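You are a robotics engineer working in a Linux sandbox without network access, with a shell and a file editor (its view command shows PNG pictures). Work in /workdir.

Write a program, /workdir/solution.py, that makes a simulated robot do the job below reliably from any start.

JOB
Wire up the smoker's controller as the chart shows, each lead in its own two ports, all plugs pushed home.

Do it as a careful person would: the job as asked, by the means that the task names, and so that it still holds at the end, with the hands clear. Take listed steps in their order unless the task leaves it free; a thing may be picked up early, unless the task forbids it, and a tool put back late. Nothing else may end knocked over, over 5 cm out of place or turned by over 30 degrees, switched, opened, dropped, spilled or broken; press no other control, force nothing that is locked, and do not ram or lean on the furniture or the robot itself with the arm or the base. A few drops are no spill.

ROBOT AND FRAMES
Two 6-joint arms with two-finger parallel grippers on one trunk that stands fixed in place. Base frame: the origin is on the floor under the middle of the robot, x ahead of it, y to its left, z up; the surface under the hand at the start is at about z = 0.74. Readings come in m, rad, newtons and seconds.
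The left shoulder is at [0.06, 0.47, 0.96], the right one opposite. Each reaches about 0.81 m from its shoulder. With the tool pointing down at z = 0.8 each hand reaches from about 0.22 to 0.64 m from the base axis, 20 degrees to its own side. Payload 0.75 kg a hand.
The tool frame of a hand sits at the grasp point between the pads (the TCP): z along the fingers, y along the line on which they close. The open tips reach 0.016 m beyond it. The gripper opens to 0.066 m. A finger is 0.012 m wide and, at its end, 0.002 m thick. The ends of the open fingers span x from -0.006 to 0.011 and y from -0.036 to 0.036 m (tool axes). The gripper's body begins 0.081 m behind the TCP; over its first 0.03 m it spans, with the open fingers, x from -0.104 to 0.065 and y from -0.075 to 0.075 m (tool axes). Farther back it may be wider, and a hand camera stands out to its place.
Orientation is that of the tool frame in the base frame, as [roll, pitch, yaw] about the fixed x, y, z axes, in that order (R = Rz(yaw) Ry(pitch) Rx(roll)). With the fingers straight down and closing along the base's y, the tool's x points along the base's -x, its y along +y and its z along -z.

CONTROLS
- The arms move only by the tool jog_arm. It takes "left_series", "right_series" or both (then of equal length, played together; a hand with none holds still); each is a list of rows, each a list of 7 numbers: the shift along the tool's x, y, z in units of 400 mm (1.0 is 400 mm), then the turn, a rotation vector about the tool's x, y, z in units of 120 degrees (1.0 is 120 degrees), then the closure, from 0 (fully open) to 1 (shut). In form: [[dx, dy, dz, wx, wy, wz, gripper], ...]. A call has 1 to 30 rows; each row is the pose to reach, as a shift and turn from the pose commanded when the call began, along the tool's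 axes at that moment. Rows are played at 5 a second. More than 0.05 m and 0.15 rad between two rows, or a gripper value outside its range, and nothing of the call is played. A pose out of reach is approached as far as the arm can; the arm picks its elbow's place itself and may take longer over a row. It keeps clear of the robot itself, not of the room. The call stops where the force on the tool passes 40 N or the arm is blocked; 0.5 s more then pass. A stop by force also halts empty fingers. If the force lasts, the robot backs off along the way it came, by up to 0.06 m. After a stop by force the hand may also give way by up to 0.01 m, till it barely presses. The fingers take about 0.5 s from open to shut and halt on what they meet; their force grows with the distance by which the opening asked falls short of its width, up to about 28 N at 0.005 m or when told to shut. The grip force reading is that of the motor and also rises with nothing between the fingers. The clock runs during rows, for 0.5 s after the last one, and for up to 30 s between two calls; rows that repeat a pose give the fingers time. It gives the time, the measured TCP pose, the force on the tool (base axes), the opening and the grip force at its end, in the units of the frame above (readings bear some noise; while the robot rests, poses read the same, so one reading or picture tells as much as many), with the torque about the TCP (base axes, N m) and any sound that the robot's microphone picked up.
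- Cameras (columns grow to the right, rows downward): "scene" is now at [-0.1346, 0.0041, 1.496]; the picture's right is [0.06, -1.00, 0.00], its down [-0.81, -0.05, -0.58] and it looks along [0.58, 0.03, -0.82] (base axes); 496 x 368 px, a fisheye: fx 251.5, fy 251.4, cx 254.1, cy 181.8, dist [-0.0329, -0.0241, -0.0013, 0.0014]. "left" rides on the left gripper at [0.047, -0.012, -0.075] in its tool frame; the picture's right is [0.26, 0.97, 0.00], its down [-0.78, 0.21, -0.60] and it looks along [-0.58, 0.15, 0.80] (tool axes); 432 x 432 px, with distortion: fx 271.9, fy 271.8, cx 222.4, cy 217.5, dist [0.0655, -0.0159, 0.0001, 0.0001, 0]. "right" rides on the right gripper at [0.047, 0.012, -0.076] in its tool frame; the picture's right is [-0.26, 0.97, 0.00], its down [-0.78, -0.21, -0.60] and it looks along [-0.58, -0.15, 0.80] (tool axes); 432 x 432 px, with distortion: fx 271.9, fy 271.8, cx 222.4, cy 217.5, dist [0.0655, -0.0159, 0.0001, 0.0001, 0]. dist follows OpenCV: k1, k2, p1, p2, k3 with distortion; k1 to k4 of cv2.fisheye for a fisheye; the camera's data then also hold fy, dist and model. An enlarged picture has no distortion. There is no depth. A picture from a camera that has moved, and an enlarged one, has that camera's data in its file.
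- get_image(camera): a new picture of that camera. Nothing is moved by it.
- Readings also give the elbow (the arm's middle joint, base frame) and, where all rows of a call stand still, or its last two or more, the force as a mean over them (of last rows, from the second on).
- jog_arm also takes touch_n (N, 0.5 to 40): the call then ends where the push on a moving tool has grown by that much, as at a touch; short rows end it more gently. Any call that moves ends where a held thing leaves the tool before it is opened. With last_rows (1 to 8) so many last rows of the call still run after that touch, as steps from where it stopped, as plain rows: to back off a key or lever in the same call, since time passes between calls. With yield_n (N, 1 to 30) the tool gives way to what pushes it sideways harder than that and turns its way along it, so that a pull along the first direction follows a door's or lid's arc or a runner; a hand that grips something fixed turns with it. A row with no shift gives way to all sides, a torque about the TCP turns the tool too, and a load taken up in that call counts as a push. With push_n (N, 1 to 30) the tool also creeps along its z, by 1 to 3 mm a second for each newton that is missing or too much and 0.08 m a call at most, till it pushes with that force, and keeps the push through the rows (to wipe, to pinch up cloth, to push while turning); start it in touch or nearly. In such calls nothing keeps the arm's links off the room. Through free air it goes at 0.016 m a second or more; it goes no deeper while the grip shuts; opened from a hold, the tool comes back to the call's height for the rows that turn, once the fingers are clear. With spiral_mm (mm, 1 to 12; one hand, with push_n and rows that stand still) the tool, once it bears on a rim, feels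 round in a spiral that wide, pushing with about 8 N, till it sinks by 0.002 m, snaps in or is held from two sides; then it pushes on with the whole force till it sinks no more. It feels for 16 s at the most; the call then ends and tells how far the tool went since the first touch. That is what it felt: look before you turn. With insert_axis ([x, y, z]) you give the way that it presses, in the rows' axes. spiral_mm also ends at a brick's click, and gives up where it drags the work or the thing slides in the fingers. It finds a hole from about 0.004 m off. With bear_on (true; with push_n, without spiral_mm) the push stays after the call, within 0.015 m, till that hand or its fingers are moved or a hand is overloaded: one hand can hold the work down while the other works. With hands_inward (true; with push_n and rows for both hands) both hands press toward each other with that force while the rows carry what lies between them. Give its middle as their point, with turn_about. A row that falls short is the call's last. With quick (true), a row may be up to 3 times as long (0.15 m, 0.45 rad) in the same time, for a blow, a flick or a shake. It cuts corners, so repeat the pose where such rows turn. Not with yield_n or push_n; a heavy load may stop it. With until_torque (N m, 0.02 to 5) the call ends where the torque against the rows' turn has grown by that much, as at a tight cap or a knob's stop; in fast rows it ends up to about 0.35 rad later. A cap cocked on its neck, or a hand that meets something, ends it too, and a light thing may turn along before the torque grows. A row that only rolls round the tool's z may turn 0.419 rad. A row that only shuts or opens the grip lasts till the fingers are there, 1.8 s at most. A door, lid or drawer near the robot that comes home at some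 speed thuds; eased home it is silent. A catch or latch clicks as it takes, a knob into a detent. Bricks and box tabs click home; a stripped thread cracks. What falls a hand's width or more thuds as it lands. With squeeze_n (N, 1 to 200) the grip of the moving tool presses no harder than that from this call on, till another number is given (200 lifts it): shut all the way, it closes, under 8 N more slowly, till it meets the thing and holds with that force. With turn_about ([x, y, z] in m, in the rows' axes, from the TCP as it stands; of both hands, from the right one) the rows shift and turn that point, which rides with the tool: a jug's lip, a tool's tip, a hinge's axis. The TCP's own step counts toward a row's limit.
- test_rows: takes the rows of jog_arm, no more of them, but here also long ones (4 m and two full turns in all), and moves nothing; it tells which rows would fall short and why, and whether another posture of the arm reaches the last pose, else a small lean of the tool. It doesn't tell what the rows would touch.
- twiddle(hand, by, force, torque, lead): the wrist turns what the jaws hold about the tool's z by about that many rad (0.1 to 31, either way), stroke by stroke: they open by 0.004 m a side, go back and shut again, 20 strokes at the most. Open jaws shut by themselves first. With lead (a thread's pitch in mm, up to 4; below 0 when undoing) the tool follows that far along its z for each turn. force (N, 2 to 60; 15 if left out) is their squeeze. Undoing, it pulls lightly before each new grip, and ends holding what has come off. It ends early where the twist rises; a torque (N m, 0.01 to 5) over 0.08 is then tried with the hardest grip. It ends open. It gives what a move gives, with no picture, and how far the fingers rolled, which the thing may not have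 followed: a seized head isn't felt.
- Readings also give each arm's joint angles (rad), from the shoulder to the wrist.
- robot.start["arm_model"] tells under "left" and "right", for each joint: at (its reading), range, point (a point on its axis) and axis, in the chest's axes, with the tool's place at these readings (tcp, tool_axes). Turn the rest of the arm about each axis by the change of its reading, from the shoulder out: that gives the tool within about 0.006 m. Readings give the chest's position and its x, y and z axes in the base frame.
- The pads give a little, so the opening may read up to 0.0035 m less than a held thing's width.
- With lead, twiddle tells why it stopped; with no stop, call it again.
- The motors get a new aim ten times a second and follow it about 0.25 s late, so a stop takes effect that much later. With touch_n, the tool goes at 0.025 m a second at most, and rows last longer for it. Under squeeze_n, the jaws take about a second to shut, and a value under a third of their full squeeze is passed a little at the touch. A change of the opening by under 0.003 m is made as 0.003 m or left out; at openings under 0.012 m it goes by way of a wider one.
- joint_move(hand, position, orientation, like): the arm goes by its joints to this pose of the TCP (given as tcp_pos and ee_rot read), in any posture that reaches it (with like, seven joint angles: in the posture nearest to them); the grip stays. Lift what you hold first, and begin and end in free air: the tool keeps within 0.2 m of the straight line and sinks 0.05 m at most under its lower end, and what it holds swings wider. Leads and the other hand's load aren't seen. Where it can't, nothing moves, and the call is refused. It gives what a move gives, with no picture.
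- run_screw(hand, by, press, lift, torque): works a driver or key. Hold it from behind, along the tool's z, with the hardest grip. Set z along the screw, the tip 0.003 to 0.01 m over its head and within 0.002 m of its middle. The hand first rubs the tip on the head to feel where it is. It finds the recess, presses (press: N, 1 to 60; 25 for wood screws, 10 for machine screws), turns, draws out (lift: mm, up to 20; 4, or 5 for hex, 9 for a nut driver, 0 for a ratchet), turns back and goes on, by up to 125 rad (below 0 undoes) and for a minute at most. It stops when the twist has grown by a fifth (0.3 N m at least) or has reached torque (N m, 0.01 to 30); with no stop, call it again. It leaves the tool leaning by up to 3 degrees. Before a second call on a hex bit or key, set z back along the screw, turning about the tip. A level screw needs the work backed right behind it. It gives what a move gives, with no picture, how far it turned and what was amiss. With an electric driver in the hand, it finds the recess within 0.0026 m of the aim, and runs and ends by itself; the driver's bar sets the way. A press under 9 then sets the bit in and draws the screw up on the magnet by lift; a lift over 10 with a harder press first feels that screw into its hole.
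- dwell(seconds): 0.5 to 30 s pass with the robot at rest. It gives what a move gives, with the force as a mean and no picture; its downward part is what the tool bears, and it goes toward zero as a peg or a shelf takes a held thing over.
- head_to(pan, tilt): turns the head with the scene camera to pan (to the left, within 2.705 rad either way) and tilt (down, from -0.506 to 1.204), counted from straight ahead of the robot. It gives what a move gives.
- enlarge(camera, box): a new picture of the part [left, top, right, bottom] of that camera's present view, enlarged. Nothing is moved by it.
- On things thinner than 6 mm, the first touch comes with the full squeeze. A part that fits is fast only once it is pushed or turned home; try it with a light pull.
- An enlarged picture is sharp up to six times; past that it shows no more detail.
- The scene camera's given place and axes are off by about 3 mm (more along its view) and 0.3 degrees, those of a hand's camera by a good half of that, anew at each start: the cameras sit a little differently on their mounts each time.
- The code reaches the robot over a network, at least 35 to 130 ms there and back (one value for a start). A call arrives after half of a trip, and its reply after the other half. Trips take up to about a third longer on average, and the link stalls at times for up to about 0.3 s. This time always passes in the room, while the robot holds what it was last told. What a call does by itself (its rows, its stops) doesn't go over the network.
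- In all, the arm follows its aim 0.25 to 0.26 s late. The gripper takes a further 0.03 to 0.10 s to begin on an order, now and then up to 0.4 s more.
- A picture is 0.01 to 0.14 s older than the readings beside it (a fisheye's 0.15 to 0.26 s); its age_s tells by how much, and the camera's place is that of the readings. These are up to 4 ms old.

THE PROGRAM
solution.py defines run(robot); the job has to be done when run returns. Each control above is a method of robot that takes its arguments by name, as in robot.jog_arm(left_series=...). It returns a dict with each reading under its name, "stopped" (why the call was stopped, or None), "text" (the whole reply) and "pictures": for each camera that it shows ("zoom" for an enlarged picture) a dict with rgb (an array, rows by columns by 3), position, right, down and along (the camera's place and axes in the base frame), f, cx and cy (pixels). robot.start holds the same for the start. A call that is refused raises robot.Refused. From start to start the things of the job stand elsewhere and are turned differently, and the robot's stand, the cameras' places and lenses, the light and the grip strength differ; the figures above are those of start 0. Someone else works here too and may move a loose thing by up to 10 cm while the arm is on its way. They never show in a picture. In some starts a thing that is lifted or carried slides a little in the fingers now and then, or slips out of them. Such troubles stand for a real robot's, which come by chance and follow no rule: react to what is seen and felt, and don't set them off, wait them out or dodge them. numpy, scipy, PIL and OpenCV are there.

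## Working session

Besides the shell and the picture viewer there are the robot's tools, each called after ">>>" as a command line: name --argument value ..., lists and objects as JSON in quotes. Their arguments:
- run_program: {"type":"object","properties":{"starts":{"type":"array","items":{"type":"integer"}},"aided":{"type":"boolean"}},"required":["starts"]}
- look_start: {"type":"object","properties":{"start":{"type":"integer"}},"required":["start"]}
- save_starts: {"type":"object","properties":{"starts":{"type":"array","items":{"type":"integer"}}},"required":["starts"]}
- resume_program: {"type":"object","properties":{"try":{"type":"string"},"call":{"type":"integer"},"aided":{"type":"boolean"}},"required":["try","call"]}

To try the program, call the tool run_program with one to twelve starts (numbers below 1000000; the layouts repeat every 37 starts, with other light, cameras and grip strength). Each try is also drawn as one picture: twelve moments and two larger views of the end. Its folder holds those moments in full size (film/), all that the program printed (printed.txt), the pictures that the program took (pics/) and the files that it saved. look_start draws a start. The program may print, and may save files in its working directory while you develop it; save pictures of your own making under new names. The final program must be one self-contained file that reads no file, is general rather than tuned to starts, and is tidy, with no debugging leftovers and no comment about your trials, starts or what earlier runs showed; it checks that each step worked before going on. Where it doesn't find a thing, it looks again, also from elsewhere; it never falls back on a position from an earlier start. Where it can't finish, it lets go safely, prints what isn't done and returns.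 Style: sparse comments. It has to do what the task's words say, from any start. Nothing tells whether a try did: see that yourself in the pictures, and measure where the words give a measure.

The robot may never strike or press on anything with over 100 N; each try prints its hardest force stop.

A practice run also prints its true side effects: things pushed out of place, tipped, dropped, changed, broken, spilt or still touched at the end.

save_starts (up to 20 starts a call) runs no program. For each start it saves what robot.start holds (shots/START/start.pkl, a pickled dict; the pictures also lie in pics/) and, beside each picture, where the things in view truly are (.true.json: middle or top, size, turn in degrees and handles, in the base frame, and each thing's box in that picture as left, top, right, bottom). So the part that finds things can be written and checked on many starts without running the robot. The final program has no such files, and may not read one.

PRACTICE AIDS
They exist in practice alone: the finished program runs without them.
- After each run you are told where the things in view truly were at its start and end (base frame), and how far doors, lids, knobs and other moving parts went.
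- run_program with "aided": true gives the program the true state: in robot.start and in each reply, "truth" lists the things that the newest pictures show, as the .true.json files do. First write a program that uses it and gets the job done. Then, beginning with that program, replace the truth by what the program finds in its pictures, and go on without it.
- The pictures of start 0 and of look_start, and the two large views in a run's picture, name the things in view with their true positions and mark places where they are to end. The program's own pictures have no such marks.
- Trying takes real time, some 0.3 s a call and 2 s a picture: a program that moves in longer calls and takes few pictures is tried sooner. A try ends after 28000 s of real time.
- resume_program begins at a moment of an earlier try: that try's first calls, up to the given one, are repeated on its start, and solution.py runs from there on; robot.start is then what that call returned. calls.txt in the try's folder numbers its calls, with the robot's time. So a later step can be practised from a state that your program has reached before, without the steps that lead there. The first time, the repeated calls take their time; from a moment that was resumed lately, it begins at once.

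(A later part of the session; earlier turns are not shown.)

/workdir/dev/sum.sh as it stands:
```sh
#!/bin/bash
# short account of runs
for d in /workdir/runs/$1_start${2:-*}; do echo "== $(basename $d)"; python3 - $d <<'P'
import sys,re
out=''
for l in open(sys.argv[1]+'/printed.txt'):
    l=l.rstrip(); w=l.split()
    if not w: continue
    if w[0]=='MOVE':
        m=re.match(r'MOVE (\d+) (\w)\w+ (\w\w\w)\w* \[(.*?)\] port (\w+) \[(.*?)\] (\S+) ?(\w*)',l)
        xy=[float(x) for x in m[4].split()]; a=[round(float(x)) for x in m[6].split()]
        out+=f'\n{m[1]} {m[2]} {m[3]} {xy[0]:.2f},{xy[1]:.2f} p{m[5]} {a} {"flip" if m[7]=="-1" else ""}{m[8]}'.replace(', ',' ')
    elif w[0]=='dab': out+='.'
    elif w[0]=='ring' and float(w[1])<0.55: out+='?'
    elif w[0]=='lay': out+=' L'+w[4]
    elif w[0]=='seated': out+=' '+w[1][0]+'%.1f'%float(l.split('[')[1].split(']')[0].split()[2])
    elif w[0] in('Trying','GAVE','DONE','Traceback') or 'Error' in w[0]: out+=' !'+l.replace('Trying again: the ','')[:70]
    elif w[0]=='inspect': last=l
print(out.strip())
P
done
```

```bash
cd /workdir; dev/sum.sh 025 17 | cut -c1-170; dev/sum.sh 025 19 | cut -c1-170;  dev/sum.sh 025 20 | cut -c1-170; for s in 17 19 20; do grep -A3 '^MARK' runs/025_start$s/printed.txt | tail -4 | cut -c1-200; done
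```

```text
== 025_start17
63 r gre 0.35,-0.17 p4 [40 0 -40 20]  L0.17.. T-0.7
104 r gre 0.34,-0.43 p11 [40 0 0 0] . T-0.7
139 l red 0.47,0.39 p0 [32 0 40 -10]  L0.17. T-0.0
175 l red 0.36,0.36 p7 [40 0 -30 0] . T-0.6
209 r blu 0.43,-0.47 p5 [40 0 -20 40]  L0.17. T0.2
246 r blu 0.42,-0.57 p10 [32 0 0 0] .. T-0.5
287 r ora 0.42,-0.40 p6 [40 0 20 -50]  L0.09. T0.5
324 l ora 0.56,-0.00 p1 [40 -20 -60 0] UNPLUG !left arm stopped in row 2 (left hand): the force on the tool passed it
347 r yel 0.33,-0.06 pNone [0 0 0 0] 
371 r yel 0.46,-0.31 p3 [40 0 -40 20]  L0.17. T-0.8
409 r yel 0.39,-0.33 p8 [32 -15 0 0] . T-0.2
443 l pur 0.35,0.30 pNone [0 0 0 0] 
469 r pur 0.37,-0.28 p9 [40 0 -20 40]  L0.17. T-0.7
506 r pur 0.43,-0.22 pNone [0 0 0 0] 
529 r pur 0.35,-0.14 p2 [32 0 30 0] ... T0.5 !GAVE UP no way was found to take what is left
== 025_start19
63 r gre 0.33,-0.17 p11 [40 0 -20 40]  L0.17. T-0.8
97 r gre 0.38,-0.31 p4 [24 15 -10 0] ?.. T-0.1
141 r blu 0.31,-0.44 p5 [40 0 -20 40]  L0.17. T0.1
177 r blu 0.36,-0.49 p10 [32 0 0 0] . T0.2
210 l red 0.38,0.44 p0 [40 0 20 -40]  L0.17. T0.7
245 l red 0.39,0.31 p7 [24 0 -10 0] .. T-0.1
284 l yel 0.42,0.01 p8 [32 0 -20 40]  L0.17. T-0.1
322 r yel 0.44,-0.18 pNone [0 0 0 0] flip
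345 r yel 0.32,-0.15 p3 [32 15 0 0] . T0.0
380 l pur 0.33,0.23 p2 [40 0 30 -30]  L0.17. T-0.6
416 l pur 0.32,0.16 p9 [32 0 -20 0] . T-0.1 !GAVE UP no way was found to take what is left
== 025_start20
63 r ora 0.34,-0.45 p6 [40 0 20 -40]  L0.17. T0.3
98 l ora 0.30,0.22 p1 [24 0 0 0] . T0.5
132 r blu 0.33,-0.10 p5 [40 0 -20 40]  L0.17. T0.0
168 r blu 0.28,-0.51 p10 [40 0 0 0] . T-0.5
202 l pur 0.29,-0.04 p2 [32 0 30 -30]  L0.17. T-0.2
237 l pur 0.28,0.26 p9 [24 0 -20 0] . T0.1
274 l yel 0.39,0.30 p8 [32 0 -20 40]  L0.17.. T-0.3
318 r yel 0.33,-0.20 p3 [32 30 0 0] . T-0.3
354 r gre 0.24,-0.14 p4 [40 45 -40 20]  L0.17. T-0.7
397 r gre 0.30,-0.40 p11 [40 -15 0 0] . T-0.7 !GAVE UP no way was found to take what is left
MARK 570 t 783
inspect 0:0.75/0.4 2:0.71/-0.6 11:0.71/0.2 7:0.66/0.9 10:0.53/0.2 8:0.71/-0.1 9:0.62/-0.4 4:0.61/-3.2 5:0.68/0.8 3:0.62/-0.2
survey ora0:0.522/0.166/-156/0.91
options
MARK 445 t 638
inspect 0:0.61/0.4 2:0.68/0.5 11:0.82/0.2 10:0.82/-0.9 7:0.86/0.0 8:0.87/-0.3 9:0.79/-0.3 4:0.80/0.2 5:0.63/1.2 3:0.81/-0.1
survey ora0:0.455/-0.034/90/0.90,0.466/-0.367/-84/0.84
options
MARK 427 t 573
inspect 1:0.85/0.7 2:0.65/0.5 6:0.78/-0.4 10:0.77/-0.5 9:0.78/0.1 8:0.87/-0.1 11:0.85/-0.3 5:0.82/0.9 3:0.82/0.0 4:0.68/0.4
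survey
options
```

```bash
cd /workdir; dev/sum.sh 025 | grep -E '==|!|\.\.\.|UNPLUG|F[-0-9]|pNone|\?' | grep -v 'T[-0-9.]* !DONE' | awk '/^==/{keep=($2!~/start(17|19|20)/)} keep' | cut -c1-150; ls runs/025_start17/film | head -20
```

```text
== 025_start12
== 025_start13
253 l ora 0.39,0.22 pNone [0 0 0 0] 
358 r yel 0.38,-0.09 pNone [0 0 0 0] 
546 l pur 0.37,0.43 p9 [32 -15 -10 0]  !Trying again: no way was found to carry the purple plug.
570 l pur 0.37,0.43 p9 [40 -30 -10 0]  !Trying again: no way was found to carry the purple plug.
595 l pur 0.37,0.43 p9 [24 0 -10 0]  !Trying again: no way was found to carry the purple plug.
620 l pur 0.36,0.43 p9 [32 -15 -10 0]  !Trying again: no way was found to carry the purple plug.
643 l pur 0.36,0.43 pNone [0 15 0 0] 
== 025_start14
== 025_start15
63 r gre 0.27,-0.47 p4 [40 -15 50 -10]  L0.17... T-0.6
262 l red 0.38,0.21 p7 [24 0 -10 0] .... T0.1
447 l pur 0.39,0.21 pNone [0 0 0 0] 
471 l pur 0.31,0.12 p9 [24 0 -30 0] ... T0.3
== 025_start16
101 r gre 0.36,-0.38 pNone [0 0 0 0] 
307 r ora 0.30,-0.07 p6 [40 0 20 -40]  L0.17... T-0.3
== 025_start18
98 r blu 0.44,-0.39 p10 [40 -15 10 0] ... T-0.2
332 r yel 0.36,-0.25 p8 [32 15 30 0] ... T-0.5
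460 r ora 0.42,-0.36 pNone [0 0 0 0] 
== 025_start21
241 l red 0.45,0.20 pNone [20 0 0 0] flip !red plug lies otherwise than it seemed.
472 r yel 0.40,-0.18 p3 [40 0 0 0]  !yellow plug is not in plain view where it was.
487 r yel 0.39,-0.26 p3 [32 30 0 0]  !Trying again: no way was found to carry the yellow plug.
511 r yel 0.39,-0.26 p3 [40 15 0 0]  !yellow plug sits badly in the fingers.
535 r yel 0.40,-0.25 p3 [24 15 0 0]  !Trying again: no way was found to carry the yellow plug.
558 r yel 0.40,-0.25 pNone [0 0 0 0] 
== 025_start22
211 r ora 0.54,-0.59 pNone [0 0 0 0] 
420 l red 0.36,0.30 p7 [24 0 -30 0]  !red plug sits badly in the fingers.
444 l red 0.37,0.30 p7 [24 15 -30 0]  !red plug sits badly in the fingers.
468 l red 0.36,0.30 pNone [20 -15 0 0] 
527 l yel 0.50,0.25 pNone [0 0 0 0] 
== 025_start23
359 l pur 0.26,0.08 p2 [40 -30 40 -20]  L0.17... T-0.7
440 r ora 0.47,-0.46 pNone [0 0 0 0] 
00_0s.png
01_27s.png
02_52s.png
03_95s.png
04_143s.png
05_202s.png
06_251s.png
07_356s.png
08_500s.png
09_658s.png
10_734s.png
11_838s.png
```

```bash
cd /workdir; wc -l src/*.py; ls dev runs | head -100
```

```text
  154 src/01_geom.py
   94 src/02_view.py
   85 src/03_board.py
  122 src/04_locate.py
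  174 src/05_plugs.py
   62 src/06_chart.py
  197 src/07_arm.py
  308 src/08_plan.py
  657 src/09_job.py
 1853 total
dev:
arm.py
ba.py
base.py
build.sh
cal5.pkl
cal5b.pkl
calls.py
e1.py
e2.py
e3.py
e4.py
e5.py
e6.py
ed.py
ev.py
events.py
h_020_0.pkl
h_020_11.pkl
h_020_2.pkl
h_020_5.pkl
h_020_7.pkl
h_020_9.pkl
h_021_1.pkl
h_021_10.pkl
h_021_6.pkl
h_023_74.pkl
h_023_75.pkl
h_023_76.pkl
h_023_77.pkl
h_023_78.pkl
h_023_79.pkl
h_023_80.pkl
h_023_81.pkl
h_023_82.pkl
h_023_83.pkl
h_023_84.pkl
h_023_85.pkl
harvest.py
hole.py
ih.py
insp.py
kin.py
layouts.pkl
load.py
main.py
mock.py
mont.py
p2.py
pick.py
plot.py
ports.py
probe.py
pushes.py
rec.py
rows.py
show.py
su.py
sum.sh
t.py
t2.py
tl.py
virt.py
vis.py
x1.py
x2.py
x3.py
x4.py

runs:
002_start1
003_start0
004_start0
005_start0
006_start0
006_start1
007_start0
008_start0
009_start0
010_start0
010_start1
010_start10
010_start11
010_start2
010_start3
010_start4
010_start5
010_start6
010_start7
010_start8
010_start9
011_start0
011_start1
011_start10
011_start11
011_start2
011_start3
011_start4
011_start5
011_start6
```

```bash
cd /workdir; cat src/08_plan.py
```

```text
# Keeping clear of things

PINCH = np.array([0.002, 0.0, 0.0105])  # where the plug's axis passes between the pads, in tool axes
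CART = np.array([[-1, -1, 0], [0.185, 1, 0.84]])
ARCHES = np.array([[[-0.04, -0.33, 0], [0.1, 0.33, 0.92]], [[-0.2, -0.45, 0], [0.1, 0.45, 0.82]]])
FOLDED = np.array([0, -0.2, 1.8, 0, 0, 0])
FIXED = np.array([[[x0, y0, 0], [x1, y1, top]] for x0, x1, y0, y1, top in BOXES + [
    UNIT, BASE, (0.045, 0.11, 0.125, 0.345, 0.83), (0.045, 0.11, -0.345, -0.125, 0.83),
    (0.052, 0.095, -0.095, -0.05, 0.825), (0.14, 1, -0.5, 0.5, 1.1)]])


def block_points(x0, x1, y0, y1, z0, z1):
    ticks = [np.linspace(a, b, int((b - a) / 0.014) + 2) for a, b in ((x0, x1), (y0, y1), (z0, z1))]
    pts = np.stack(np.meshgrid(*ticks), -1).reshape(-1, 3)
    return pts[((pts == pts.min(0)) | (pts == pts.max(0))).any(1)]


def finger_points(width):
    tips, roots = finger_corners(width).reshape(2, 2, 4, 3).transpose(1, 0, 2, 3)
    tips, roots = (np.concatenate([a, (a[:, :2] + a[:, 2:]) / 2], 1) for a in (tips, roots))
    return np.concatenate([(tips + (roots - tips) * t).reshape(-1, 3) for t in np.linspace(0, 1.3, 13) ** 1.3 / 1.4])


def palm_points(hand):
    y = -0.012 * SIDE[hand]
    return np.vstack([block_points(-0.025, 0.025, -0.075, 0.075, -0.11, -0.081),
                      block_points(0.034, 0.062, y - 0.016, y + 0.016, -0.11, -0.076),
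                      block_points(-0.087, -0.05, -0.022, 0.022, -0.11, -0.081),
                      block_points(-0.104, -0.09, -0.022, 0.022, -0.12, -0.1),
                      block_points(-0.03, 0.03, -0.032, 0.032, -0.22, -0.12)])


PALM = {hand: palm_points(hand) for hand in SIDE}


def gap(pts, blocks):
    blocks = np.reshape(blocks, (-1, 1, 2, 3))
    out = np.maximum(blocks[:, :, 0] - pts, pts - blocks[:, :, 1])
    return (norm(np.maximum(out, 0), axis=2) + np.minimum(out.max(2), 0)).min()


def gap_to_rod(pts, a, b):
    t = np.clip((pts - a) @ (b - a) / ((b - a) @ (b - a)), 0, 1)
    return norm(pts - a - t[:, None] * (b - a), axis=1).min()


def ramp(value, fine, bad):
    return max(0.0, (value - fine) / (bad - fine)) ** 2


def stations(path):
    return [path[0]] + [a + (b - a) * t for a, b in zip(path, path[1:])
                        for t in np.linspace(0, 1, int(np.abs(b - a).max() / 0.08) + 2)[1:]]


def leaning(azimuth, tilt, camera_up):
    """A tool that points down and, by the tilt, toward the azimuth."""
    z = heading(azimuth) * np.sin(tilt) - UP * np.cos(tilt)
    x = heading(azimuth) * np.cos(tilt) + UP * np.sin(tilt)
    return frame(z, x if camera_up else -x, np.zeros(3))


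def placed(T, point, at):
    """The same turn of the tool, with one of its points at a given place."""
    return pose(T[:3, :3], at - T[:3, :3] @ point)


def grip_pose(plug, tilt, yaw=0.0, flip=1):
    """The fingers lean over the cable and point toward the pin; flipped, the other way round."""
    axis = flip * rz(yaw) @ plug.axis
    down = unit(axis * axis[2] - UP)
    return placed(frame(axis * np.sin(tilt) + down * np.cos(tilt), axis, np.zeros(3)), PINCH, plug.centre - plug.axis * 0.002)


def gripped(colour, tilt, flip=1):
    axis = flip * np.array([np.cos(tilt), 0, np.sin(tilt)])
    return Plug(colour, PINCH + axis * 0.002, axis)


def upright(held, azimuth, face):
    """The tool pose that stands the held plug, pin down, with its face at a given place."""
    R = frame(-UP, heading(azimuth), np.zeros(3)) @ inv(frame(held.axis, UP, np.zeros(3)))
    return placed(R, held.face, face)


class Room:
    def __init__(self, board):
        self.board, self.seated = board, {}

    def clearance(self, hand, T, width):
        """The gaps of the hand's body and of its fingers to the fixed things and seated plugs."""
        gaps = []
        for pts in (apply(T, PALM[hand]), apply(T, finger_points(width))):
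            local = self.board.local(pts)
            plugs = [gap_to_rod(local, PORTS[i], PORTS[i] + UP * (BODY - 0.003)) - RADIUS for i in self.seated]
            gaps.append(min(gap(local, FIXED), gap(pts, CART), *plugs))
        return min(gaps[0], apply(T, PALM[hand])[:, 2].min() - TABLE), gaps[1]

    def margins(self, arm, q, width):
        T = arm.tool(q)
        return np.array([min(self.clearance(arm.hand, T, width)), T[2, 3] - TABLE - 0.016])

    def passable(self, arm, path, width, least):
        ends = np.minimum(self.margins(arm, path[0], width), self.margins(arm, path[-1], width))
        least = np.minimum(least, ends - 0.2 * np.abs(ends) - 0.0003)
        return all((self.margins(arm, q, width) >= least).all() for q in stations(path)[1:])

    def exposure(self, arm, path):
        """How far the hand goes within or close by the space where plugged leads arch."""
        poses = [arm.tool(q) for q in stations(path)]
        hand = np.vstack([PALM[arm.hand], finger_points(arm.width)])[::3]
        near = [sum(min(ramp(gap(self.board.local(apply(T, hand)), block), 0.06, 0), 1) for block in ARCHES) for T in poses]
        return np.convolve(near, [0.5, 0.5], 'valid') @ norm(np.diff([T[:3, 3] for T in poses], axis=0), axis=1)

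    def travel(self, arm, goal, least=0.02):
        """Move by the joints, folding the arm on the way as far as keeps it off things and leads."""
        def folded(q, share):
            return q + (FOLDED - q) * (FOLDED != 0) * share

        def cost(path):
            return np.abs(np.diff(path, axis=0)).max(1).sum() + (30 * self.exposure(arm, path) if self.seated else 0)

        paths = [[arm.q, folded(arm.q, a), folded(goal, b), goal] for a, b in product((0, 0.3, 0.6, 1), repeat=2)]
        for path in sorted(paths, key=cost):
            if self.passable(arm, path, arm.width, least):
                return arm.follow([q for before, q in zip(path, path[1:]) if (q != before).any()])
        raise Trouble(f'the {arm.hand} arm finds no free way')


# Choosing what to do next

TILTS = rad([40, 32, 24])
YAWS = rad([0, 15, -15, 30, -30, 45, -45])
AZIMUTHS = rad(np.arange(-60, 61, 10))
LAYS = np.pi + rad(np.arange(-70, 71, 10))
SPRING = 0.213  # how far from its port a lead lets its free plug lie
RELEASE = 0.024
NEVER = 50.0

Grip = namedtuple('Grip', 'cost arm plug tilt yaw flip opening')
Move = namedtuple('Move', 'cost grip port azimuth lay')


def cheapest(options):
    return min((option for option in options if option and option.cost < NEVER), key=lambda option: option.cost, default=None)


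def price(option):
    return option.cost if option else NEVER


def strain(arm, T):
    q = arm.solve(T, 0.07)
    if q is None or q[2] < 0.6:
        return NEVER
    return ramp(q[2], 1.0, 0.65) + ramp(q[4], 0.42, 0.22) + ramp(np.minimum(q - Q_LOW, Q_HIGH - q).min(), 0.3, 0.1)


class Planner:
    """Weighs the ways to take a plug and to seat it, for the room as it is now."""

    def __init__(self, job):
        self.job, self.room, self.arms, self.ports = job, job.room, list(job.arms.values()), job.board.ports
        self.known = {}

    def crowding(self, arm, T, width, spare=0.0):
        body, fingers = self.room.clearance(arm.hand, T, width)
        if body - spare < 0.004 or fingers < 0.0002:
            return NEVER
        return ramp(body - spare, 0.02, 0.008) + ramp(fingers, 0.006, 0.002)

    def clutter(self, plug, yaw, opening, reach):
        """How much the other leads lie in the way of the fingertips."""
        pts = np.vstack([pts for colour, pts in self.job.strands.items() if colour != plug.colour] + [np.ones(3) * 9])
        ahead, aside = ((pts - plug.centre) @ rz(bearing(plug.axis) + yaw))[:, :2].T
        off = np.hypot(np.maximum(np.abs(ahead + 0.003) - 0.009, 0), np.maximum(np.abs(aside) - opening / 2 - 0.003, 0))
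        return ramp(off.min(), reach, 0)

    def grip(self, arm, plug, tilt, flip=1, foreseen=False, spare=0.004):
        best = Grip(NEVER, arm, plug, tilt, 0.0, flip, 0.0)
        for yaw in YAWS[:5] if foreseen else YAWS:
            T = grip_pose(plug, tilt, yaw, flip)
            base = (yaw / rad(24)) ** 2 + self.job.setbacks(arm, plug, tilt, yaw)
            if base < best.cost:
                base += strain(arm, T) + strain(arm, shifted(T, UP * 0.08))
            if base < best.cost and np.abs(arm.solve(T) - arm.solve(shifted(T, UP * 0.08))).max() > 1:
                continue
            for room, risk in ((0.0095, 0), (0.004, 0.6))[:1 if foreseen else 2]:
                opening = 2 * (RADIUS / np.cos(yaw) + 0.005 * abs(np.tan(yaw)) + room)
                if base + risk < best.cost:
                    clutter = 2 * self.clutter(plug, yaw, opening, 0.03) if foreseen else 3 * self.clutter(plug, yaw, opening, 0.007)
                    cost = base + risk + clutter + self.crowding(arm, T, opening, spare)
                    best = min(best, Grip(cost, arm, plug, tilt, yaw, flip, opening), key=price)
        return best

    def stance(self, arm, held, port, azimuth):
        T = upright(held, azimuth, self.ports[port])
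        cost = strain(arm, T) + strain(arm, shifted(T, [-0.03, 0, 0.05])) + 0.5 * azimuth ** 2
        return cost + self.crowding(arm, T, RELEASE) if cost < NEVER else NEVER

    def stances(self, arm, tilt, port):
        key = arm.hand, tilt, port
            costs = [self.stance(arm, gripped(None, tilt), port, azimuth) for azimuth in AZIMUTHS]
            self.known[key] = np.array(costs) + ramp(tilt, rad(40), rad(24))

    def second(self, plug, port, foreseen=False):
        """The best way to bring the free plug of a lead that has one end in."""
        moves = []
        for arm, tilt in product(self.arms, TILTS):
            costs = self.stances(arm, tilt, port)
            if costs.min() < price(cheapest(moves)):
                grip = self.grip(arm, plug, tilt, 1, foreseen)
                moves.append(Move(grip.cost + costs.min(), grip, port, AZIMUTHS[costs.argmin()], None))
        return cheapest(moves)

    def laid_out(self, colour, port, lay, reach=SPRING):
        return Plug(colour, (self.ports[port] + heading(lay) * reach) * [1, 1, 0] + UP * LYING, heading(lay))

    def outlook(self, colour, port, other):
        """The cost of the second end, for each direction in which the free plug may be laid."""
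        if (colour, port) not in self.known:
            costs = [min(price(self.second(self.laid_out(colour, port, lay), other, True)), 14) for lay in LAYS]
            costs = np.convolve(np.pad(costs, 1, constant_values=14), [0.25, 0.5, 0.25], 'valid')
            self.known[colour, port] = costs + [ramp(abs(lay - np.pi), rad(40), rad(60)) for lay in LAYS]
        return self.known[colour, port]

    def first(self, grip):
        """The best port for this grip, and the way to lay the lead's other end."""
        colour, moves = grip.plug.colour, []
        apart = np.abs(wrap(LAYS[None, :] - AZIMUTHS[:, None] - np.pi))
        draped = np.where(apart < rad(25), NEVER, np.clip((rad(60) - apart) / rad(22), 0, None) ** 2)
        for port, other in (self.job.wiring[colour], self.job.wiring[colour][::-1]):
            stances = self.stances(grip.arm, grip.tilt, port)
            if grip.cost + stances.min() < NEVER:
                costs = stances[:, None] + draped + self.outlook(colour, port, other) + self.job.refusals(grip.arm, port)
                i, j = np.unravel_index(costs.argmin(), costs.shape)
                moves.append(Move(grip.cost + costs[i, j], grip, port, AZIMUTHS[i], LAYS[j]))
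        return cheapest(moves)

    def fresh(self, arm, colour):
        """The cost of a lead that lies well for this arm."""
        return price(cheapest(self.first(Grip(0, arm, gripped(colour, tilt), tilt, 0, 1, 0)) for tilt in TILTS))

    def good_places(self, colour):
        """Ways for a plug of this lead to lie, each with the cost of what is left to do from there."""
        if colour not in self.known:
            places, front, ports = [], self.ports[0, 0], self.job.open_ports(colour)
            if len(ports) == 1:
                port = sum(self.job.wiring[colour]) - ports[0]
                tried = [plug for plug in self.job.shifts if plug.colour == colour]
                for lay, cost in zip(LAYS, self.outlook(colour, port, ports[0])):
                    plug = self.laid_out(colour, port, lay, SPRING + 0.012 + 0.008 * min(len(tried), 2))
                    places.append((cost + sum(plug.axis @ other.axis > 0.96 for other in tried), plug))
            for taker in self.arms if len(ports) == 2 else ():
                cost = self.fresh(taker, colour)
                for x, y, turn in product((0.1, 0.13, 0.16), np.arange(-0.3, 0.31, 0.05), rad([78, 90, 102, -78, -90, -102])):
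                    plug = Plug(colour, [front - x, y, LYING], heading(turn))
                    tail = plug.centre - plug.axis * 0.33
                    if cost < NEVER and abs(tail[0] - front + 0.135) < 0.045 and abs(tail[1]) < 0.45:
                        places.append((cost + strain(taker, grip_pose(plug, TILTS[0])) + 3 * self.clutter(plug, 0, 0.034, 0.025), plug))
            self.known[colour] = sorted(places, key=lambda place: place[0])
        return self.known[colour]

    def resting_place(self, arm, held, flip):
        """Where this arm should lay the held plug; gives the cost and the tool's pose."""
        best = NEVER, None
        for cost, plug in self.good_places(held.colour):
            T = placed(grip_pose(plug, np.arcsin(flip * held.axis[2]), 0, flip), held.centre, plug.centre)
            if cost < best[0]:
                cost += strain(arm, T) + strain(arm, shifted(T, UP * 0.05))
            if cost < best[0]:
                best = min(best, (cost + self.crowding(arm, T, 0.03, 0.004), T), key=lambda place: place[0])
        return best

    def shift(self, plug):
        """The best way to lay a plug anew, with whatever grip it allows."""
        moves = []
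        for arm, tilt, flip in product(self.arms, rad([20, 0, 40, -20, -35]), (1, -1)):
            grip = self.grip(arm, plug, tilt, flip)
            extra = 3 + ramp(tilt, 0, rad(-35)) + 0.3 * (flip < 0)
            if grip.cost + extra < price(cheapest(moves)):
                cost = self.resting_place(arm, gripped(plug.colour, tilt, flip), flip)[0]
                moves.append(Move(grip.cost + extra + cost, grip, None, None, None))
        return cheapest(moves)

    def next_step(self, plugs, ports):
        """The best move with one of these plugs of a lead, whose open ports are given."""
        if len(ports) == 1:
            moves = [self.second(plug, ports[0]) for plug in plugs]
        else:
            moves = [self.first(self.grip(arm, plug, tilt)) for arm, plug, tilt in product(self.arms, plugs, TILTS)]
        if price(cheapest(moves)) > 3.3:
            moves += [self.shift(plug) for plug in plugs]
        return cheapest(moves)

    def retake(self, port, anew):
        """The best way to take a seated plug, to push it in again or to lay its lead anew."""
        colour, moves = self.room.seated.pop(port), []
        for arm, tilt in product(self.arms, TILTS):
            plug = Plug(colour, self.ports[port] + UP * BODY / 2, -UP)
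            costs = self.stances(arm, tilt, port) + [self.job.setbacks(arm, plug, tilt, azimuth) for azimuth in AZIMUTHS]
            grip = Grip(costs.min(), arm, plug, tilt, AZIMUTHS[costs.argmin()], 1, RELEASE)
            moves.append(self.first(grip) if anew else Move(grip.cost, grip, port, grip.yaw, None))
        self.room.seated[port] = colour
        return cheapest(moves)
```

```bash
cd /workdir; sed -n 1,330p src/09_job.py
```

```text
# The job

VIEWS = ((15, 38, True, 0.22), (55, 30, True, 0.2), (-15, 35, True, 0.21), (-40, 8, False, 0.2),
         (-30, 28, False, 0.19), (10, 15, False, 0.19), (-85, 35, True, 0.205))
AHEAD = 0.028  # a plug waits this far in front of its port
APPROACHES = (0.018, 0.0, -0.014)  # and comes down this far in front of it, in turn
RINGS = np.array([[0.00364, 0.0026], [0.00355, 0.002554]])  # radii of wide and narrow ports, on a box and on the controller
GIVE = -0.0005  # how far below the lid a pin that rests on it is read to be
TOUCH = 9.5  # the upward force that tells of the fingertips on the table
ENTERED, HOME = 0.0062, 0.0009  # the gap under a plug whose pin is in, and under one that is home


class Job:
    def __init__(self, robot):
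        self.robot, self.mishaps = robot, (Trouble, robot.Refused, ValueError, cv2.error)
        self.arms = {hand: Arm(robot, hand) for hand in SIDE}
        self.board = self.room = self.wiring = None
        self.loose, self.strands, self.covered, self.urgency = {}, {}, {}, {}
        self.failures, self.shifts, self.trail, self.sighted = [], [], [], {}
        self.doubted, self.seatings, self.heights = set(), [0] * len(PORTS), {}

    def park(self, arm):
        goal = arm.solve(placed(leaning(0, 0, False), np.zeros(3), [0.3, 0.54 * SIDE[arm.hand], 1.04]))
        if np.abs(goal - arm.q).max() > 0.1:
            self.room.travel(arm, goal) if self.room else arm.follow([goal])

    def scene(self, pts=None, pad=0):
        if pts is None:
            view = self.wide = View(self.robot.get_image(camera='scene')['pictures']['scene'])
            self.white = white_point(view.rgb)
        else:
            view = View(self.robot.enlarge(camera='scene', box=self.wide.box(pts, pad))['pictures']['zoom'])
        view.white = self.white
        if self.board:
            view.T = view.given @ self.board.camera_error
        return view

    def turn_head(self, pan, tilt):
        self.robot.head_to(pan=pan, tilt=tilt)
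        self.robot.dwell(seconds=0.5)
        return self.scene()

    def find_board(self):
        for arm in self.arms.values():
            self.park(arm)
        for pan, tilt in ((0, 0.85), (0.15, 0.75), (-0.15, 0.95), (0, 0.65)):
            fit, T = spot_board(self.turn_head(pan, tilt))
            if fit > 0.5:
                try:
                    self.board = Board(T, [self.scene(apply(T, [0.03, y, BOX_TOP]), 44) for y in (0.235, 0, -0.235)])
                except Trouble:
                    continue
                self.wide.T = self.wide.given @ self.board.camera_error
                self.room = Room(self.board)
                return
        raise Trouble('the board was not found')

    def read_wiring(self):
        for pan, tilt in ((0, 0.85), (0, 0.5), (-0.4, 0.65), (0.4, 0.65)):
            self.turn_head(pan, tilt)
            for y in (0, -0.25, 0.25):
                wide = self.scene(apply(self.board.T, [[0.25, y - 0.33, 0.87], [0.25, y + 0.33, 0.87]]))
                rows = stripes(wide, self.board)
                if len(rows) >= 3:
                    ends = np.array([uv for _, uv in rows])
                    ends += (ends[:, 1:] - ends[:, :1]) * [[-0.25], [0.75]]
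                    self.wiring = read_chart(self.scene(wide.eye + wide.rays(ends), 8), self.board)
                if self.wiring:
                    for box, port in self.wiring.values():
                        self.board.pins[port] = self.board.pins[box]
                    return self.turn_head(0, 0.85)
        raise Trouble('the chart could not be read')

    def viewpoint(self, arm, azimuth, tilt, camera_up, distance):
        side = SIDE[arm.hand]
        eye = inv(arm.T) @ arm.camera(arm.q)
        point = apply(eye, unit(arm.lens.sights(arm.lens.size * [0.52, 0.3])) * distance)
        for y in np.arange(0.1, 0.3, 0.02):
            target = apply(self.board.T, [0.02, y * side, BOX_TOP])
            T = placed(leaning(rad(azimuth) * side, rad(tilt), camera_up), point, target)
            q = arm.solve(T, 0.15)
            if q is not None and q[2] > 0.6 and min(self.room.clearance(arm.hand, T, SPAN)) > (0.03 if arm.sightings else 0.05):
                return q
        return None

    def calibrate(self, arm):
        for spec in VIEWS:
            q = self.viewpoint(arm, *spec)
            if q is None:
                continue
            self.room.travel(arm, q, 0.03 if len(arm.sightings) > 1 else 0.05)
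            arm.play([], hold=1)
            view = arm.look()
            if len(arm.sightings) < 2:
                rough_place(view, self.board)
            covariance = locate(view, self.board, (0.02, 0.08), (0.016, 0.006, 0.002), 0.7)
            if covariance is not None:
                arm.learn(view, covariance)
        if len(arm.sightings) < 4:
            raise Trouble(f'the {arm.hand} camera does not find the board')
        say(arm.hand, len(arm.sightings), np.round(np.degrees(arm.fix[:6]), 2), np.round(arm.fix[6:] * 1000, 1))
        self.park(arm)

    def rested(self, view, plug):
        """Raise a plug along the line of sight to whatever it lies on."""
        known = self.sighted.get(plug.colour)
        if known and norm(view.behind(known.centre, LYING) - plug.centre) < 0.012 and known.axis @ plug.axis > 0.8:
            return known
        for block in [UNIT, *BOXES, BASE]:
            centre = view.behind(plug.centre, block[4] + RADIUS)
            if within(self.board.local(centre), block):
                return Plug(plug.colour, centre, plug.axis, plug.fit - 0.1)
        return plug

    def overview(self):
        front, middle = self.board.T[:2, 3]
        return [self.scene([front - 0.09, middle + y, LYING] + STAR * [0.18, 0.21, 0], 2) for y in (0.4, 0, -0.4)]

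    def survey(self, views):
        """Find the loose plugs and the cables on the table."""
        cells = grid(0.17, self.board.T[0, 3] + 0.13, -0.85, 0.85, 0.001, LYING)
        local = self.board.local(cells)
        img = mosaic(views, cells)[0] / views[0].white
        img[within(local, (0.075, 1, -0.39, 0.39))] = 0
        masks = {colour: lead_mask(img, colour) for colour in COLOURS}
        for colour, mask in masks.items():
            standing = [views[0].behind(self.board.ports[i] + UP * BODY / 2, LYING) for i in self.wiring[colour] if i in self.room.seated]
            self.loose[colour] = [self.rested(views[0], p) for p in spot_plugs(mask, cells, colour)
                                  if all(norm(p.centre - s) > 0.025 for s in standing)][:3]
            self.strands[colour] = cells[(mask > 0.5) & ~within(local, (-0.03, 1, -0.36, 0.36))][::3]
            self.covered[colour] = crossings_under(masks, colour)
        say('survey', *[f'{c[:3]}{self.covered[c]}:' + ','.join(f'{p.centre[0]:.3f}/{p.centre[1]:.3f}/{np.degrees(bearing(p.axis)):.0f}/{p.fit:.2f}' for p in self.loose[c]) for c in COLOURS if self.loose[c]])

    def search(self):
        """Look over the table with the hands' cameras till a move is found."""
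        for arm in self.arms.values():
            for x, y in product((-0.2, -0.05), (0.55, 0.3, 0.05)):
                point = apply(arm.mount, [0, 0, 0.3])
                target = [self.board.T[0, 3] + x, y * SIDE[arm.hand], TABLE]
                poses = [arm.solve(placed(leaning(rad(azimuth) * SIDE[arm.hand], rad(tilt), False), point, target), 0.1)
                         for tilt in (-30, -15, 0) for azimuth in (0, -40, 40)]
                if free := [q for q in poses if q is not None and self.room.margins(arm, q, SPAN).min() > 0.04]:
                    self.room.travel(arm, free[0])
                    self.survey([arm.look()])
                    if move := self.choose(False):
                        self.park(arm)
                        return move
            self.park(arm)
        return None

    def sight(self, arm, plug, spread):
        """The plug as the hand's camera sees it, if it still is within the spread of where it was."""
        view = arm.look(plug.centre + spread * STAR, 6)
        found, pin = [], self.board.pins[self.wiring[plug.colour][0]]
        for z in np.unique(np.maximum(plug.centre[2] + np.array([-0.02, 0, 0.02, 0.04]), min(plug.centre[2], LYING))):
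            middle = view.behind(plug.centre, z)
            cells = grid(-spread, spread, -spread, spread, 0.001, 0) + middle
            img = view.sample(cells, blur(view.rgb, 0.0004 * view.f / norm(middle - view.eye)))[0] / view.white
            found += spot_plugs(lead_mask(img, plug.colour), cells, plug.colour)
        fits = [] if plug.fit < 1 else [fit_plug(view, plug, lambda p: resting(p, pin))]
        if found:
            guess = max(found, key=lambda p: p.fit - 3 * norm((p.centre - plug.centre)[:2]) + 0.1 * p.axis @ plug.axis)
            propped = Plug(plug.colour, view.behind(guess.centre, guess.centre[2] + 0.006), guess.axis - UP * 0.4)
            fits += [fit_plug(view, start, lambda p: resting(p, pin)) for start in (guess, propped)]
        seen = max(fits, key=lambda p: p.fit - 0.08 * abs(p.axis[2]) + 0.1 * p.axis @ plug.axis, default=None)
        if seen is None or seen.fit < 0.4:
            raise Trouble(f'the {plug.colour} plug is not in plain view where it was')
        say(' sight', len(found), seen.fit, seen.centre, seen.axis)
        return Plug(plug.colour, seen.centre, seen.axis, 1.0)

    def in_hand(self, arm, held):
        """The held plug, in tool axes, as the hand's camera sees it now."""
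        if arm.width < 0.004:
            raise Trouble(f'the {held.colour} plug has slipped out')
        view = arm.look(held.moved(arm.T).rims(), 26)
        tool = arm.tool(view.q)

        def fitted(centre, axis):
            def pinched(p):
                p = p.moved(inv(tool))
                return np.r_[(p.centre - held.centre) / 0.006, (p.axis - axis) / [0.2, 0.05, 0.2]]

            return fit_plug(view, Plug(held.colour, centre, axis).moved(tool), pinched, among_leads=among_leads).moved(inv(tool))

        def likely(p):
            return p.fit - 0.6 * norm(p.axis - held.axis) - 12 * norm(p.centre - held.centre)

        for among_leads in (False, True):
            fits = []
            for slide, turn in ((0, 0), (0.005, 0), (-0.005, 0), (0, 0.3), (0, -0.3), (0.01, 0), (-0.01, 0)):
                fits.append(fitted(held.centre + held.axis * slide, ry(turn) @ held.axis))
                if fits[-1].fit > 0.55 and norm(fits[-1].centre - held.centre - held.axis * slide) < 0.002:
                    break
            seen = max(fits, key=likely)
            # a lean toward the camera has nearly the outline of the same lean away from it
            line = unit((seen.centre - apply(inv(tool), view.eye)) * [1, 0, 1])
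            seen = max(seen, fitted(seen.centre, seen.axis - 2 * line * (seen.axis @ line)), key=likely)
            if seen.fit > 0.5 or norm(seen.centre - held.centre) < 0.002:
                break
        say(' in hand', len(fits), seen.fit, seen.centre * 1000, np.degrees(np.arcsin(seen.axis[1:])), arm.width)
        if seen.fit < 0.25:
            raise Trouble(f'the {held.colour} plug is not seen in the fingers')
        return seen

    def carry(self, arm, path, step=0.03):
        self.trail += [arm.q] + list(path[:-1])
        arm.follow(path, step)

    def grasp(self, grip):
        arm, plug, planner = grip.arm, grip.plug, Planner(self)
        self.room.travel(arm, arm.reach(shifted(grip_pose(plug, grip.tilt, grip.yaw, grip.flip), UP * 0.08)))
        arm.fingers(0.04)
        for spread, height in ((0.06, 0.03), (0.036, 0.011), (0.03, 0)):
            self.sighted.pop(plug.colour, None)
            plug = self.sighted[plug.colour] = self.sight(arm, plug, spread)
            if height > 0.02:
                planned, grip = grip, planner.grip(arm, plug, grip.tilt, grip.flip, spare=0.001)
                if grip.cost > planned.cost + 4:
                    raise Trouble(f'the {plug.colour} plug lies otherwise than it seemed')
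                arm.closure = 1 - grip.opening / SPAN
            goal = grip_pose(plug, grip.tilt, grip.yaw, grip.flip)
            if planner.crowding(arm, shifted(goal, UP * 0.002), grip.opening - 0.003, -0.002) >= NEVER:
                raise Trouble(f'the {plug.colour} plug has moved')
            if not height:
                arm.settle(shifted(goal, UP * 0.01), 0.002, 2)
            arm.line(shifted(goal, UP * height), 0.02 if height else 0.005)
        if arm.borne < TOUCH:
            arm.settle(goal, 0.0015, 1)
        if arm.borne > TOUCH:
            arm.line(shifted(arm.T, UP * 0.0012), free=False)
        say(' down', np.degrees([grip.tilt, grip.yaw]), grip.opening, twist(goal, arm.T)[:3] * 1000, arm.reply[arm.hand + '_force'])
        del self.sighted[plug.colour]
        self.pinch(arm, plug.colour, grip.opening)
        self.carry(arm, arm.slide([np.clip(self.board.T[0, 3] - 0.15 - plug.centre[0], -0.015, 0.015), 0, 0.05]), 0.02)
        return self.in_hand(arm, gripped(plug.colour, grip.tilt, grip.flip))

    def pinch(self, arm, colour, opening):
        arm.fingers(0, 4)
        if not 0.0115 < arm.width < 0.0149:
            arm.fingers(opening)
            raise Trouble(f'the fingers did not shut on the {colour} plug alone')

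    def unplug(self, grip):
        """Take a seated plug and draw it out."""
        arm, azimuth, held = grip.arm, grip.yaw, gripped(grip.plug.colour, grip.tilt)
        port = int(norm(self.board.ports - grip.plug.face, axis=1).argmin())
        plug, T = grip.plug, upright(held, azimuth, grip.plug.face)
        self.room.travel(arm, arm.reach(shifted(T, -T[:3, 2] * 0.06)), 0.012)
        arm.fingers(RELEASE + 0.004)
        for back in (0.035, 0.018, 0):
            plug = self.standing(arm, plug, grip.plug.face - UP * 0.001)
            goal = shifted(upright(held, azimuth, plug.face), -T[:3, 2] * back)
            arm.line(goal, 0.01)
        arm.settle(goal, 0.0015, 1)
        self.pinch(arm, plug.colour, RELEASE)
        self.doubted.add(port)
        start = arm.T
        for force in (8, 11, 14, 17, 20, 24):
            with suppress(Trouble):  # the jerk as it comes out may end the call
                arm.press(shifted(start, UP * (max(arm.T[2, 3] - start[2, 3], 0) + 0.002)), held.centre, UP * force)
            say(' pull', force, twist(start, arm.T)[:3] * 1000, arm.reply[arm.hand + '_force'], arm.width, arm.heard)
            if 'pop' in arm.heard or arm.T[2, 3] > start[2, 3] + 0.009:
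                break
        else:
            arm.relax()
            raise Trouble(f'the {plug.colour} plug does not come out')
        del self.room.seated[port]
        self.doubted.discard(port)
        arm.line(shifted(start, UP * 0.03), free=False)
        arm.line(shifted(start, [-AHEAD, 0, 0.042]))
        self.trail = [arm.slide([-0.05, 0, -0.035])[-1], arm.slide([-0.05, 0, 0])[-1]]
        return self.in_hand(arm, held)

    def standing(self, arm, plug, mouth):
        """A seated plug as the hand's camera sees it; its mirror image in the lid is ruled out by the mouth's height."""
        view = arm.look(plug.rims(), 30)

        def erect(p):
            return np.r_[(p.centre - plug.centre) / 0.008, p.axis[:2] / 0.03, max(mouth[2] - 0.0007 - p.face[2], 0) / 0.0001]

        middle, aside = mouth + UP * BODY / 2, view.T[:3, 0] * 0.005
        starts = [plug.centre, middle, middle + UP * 0.004, middle + UP * 0.009, middle + aside, middle - aside]
        seen = max((fit_plug(view, Plug(plug.colour, start, -UP), erect) for start in starts), key=lambda p: p.fit)
        say(' stands', seen.fit, (seen.face - mouth) * 1000)
        if seen.fit < 0.3:
            raise Trouble(f'the {plug.colour} plug is not seen in its port')
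        return seen

    def hover(self, arm, held, port, azimuth):
        """The joints that hold the plug in front of its port, at the azimuth that suits the actual grip."""
        planner = Planner(self)
        cost, azimuth = min((planner.stance(arm, held, port, az) + 6 * (az - azimuth) ** 2, az) for az in AZIMUTHS)
        if cost >= NEVER:
            raise Trouble(f'the {held.colour} plug sits badly in the fingers')
        return arm.reach(upright(held, azimuth, self.board.ports[port] + [-AHEAD, 0, 0.042])), azimuth

    def hoist(self, arm, held):
        """Where to raise a plug so that its lead leaves the table."""
        plug = held.moved(arm.T)
        top, front = plug.centre - plug.axis * 0.05, self.board.T[0, 3]
        return np.array([max(np.clip(top[0], front - 0.17, front - 0.12), 0.3), top[1], TABLE + 0.34])

    def lay_over(self, arm, held, port, azimuth, lay):
        """Lift the lead clear, then lower it so that its free plug comes to lie out from the port."""
        goal, azimuth = self.hover(arm, held, port, azimuth)
        base, out = self.board.ports[port] * [1, 1, 0] + UP * TABLE, heading(lay)
        standing = upright(held, azimuth, np.zeros(3))
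        side = np.sign(standing[:3, 1] @ out)

        def raised(toward, lean, swing, reach):
            turned = pose(rotm(np.cross(UP, toward) * rad(lean)) @ rz(rad(swing)), np.zeros(3)) @ standing
            return arm.solve(placed(turned, held.centre, base + out * reach + UP * 0.32))

        def hangs_free(path):
            down = np.array([-arm.tool(q)[2, :3] for q in path])
            behind, aside = down @ np.cross(held.axis, [0, -1, 0]), down[:, 1] * side
            return not np.any((behind > 0.12) & (aside < 0.3 * behind))

        for reach, swing, via, lean in product((0.17, 0.13, 0.09), (0, 20, -20, 40, -40), (None, 45, 0), (30, 20, 45)):
            high = first = raised(out, lean, swing, reach)
            if via is not None:
                first = raised(unit(heading(azimuth) + standing[:3, 1] * side * np.tan(rad(via))), lean, swing, reach)
            if high is None or first is None:
                continue
            path = arm.sweep(arm.q, held.centre, [(self.hoist(arm, held), 0.5)], first)
            path += [] if via is None else arm.sweep(first, held.centre, [], high)
            descent = arm.sweep(high, held.centre, [(base + out * 0.9 * reach + UP * 0.24, 0.1), (base + out * 0.55 * reach + UP * 0.16, 0.7)], goal)
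            if hangs_free(path + descent) and self.room.passable(arm, [arm.q] + path + descent, arm.width, 0.008):
                say(' lay', via, lean, swing, reach, len(path), len(descent))
```

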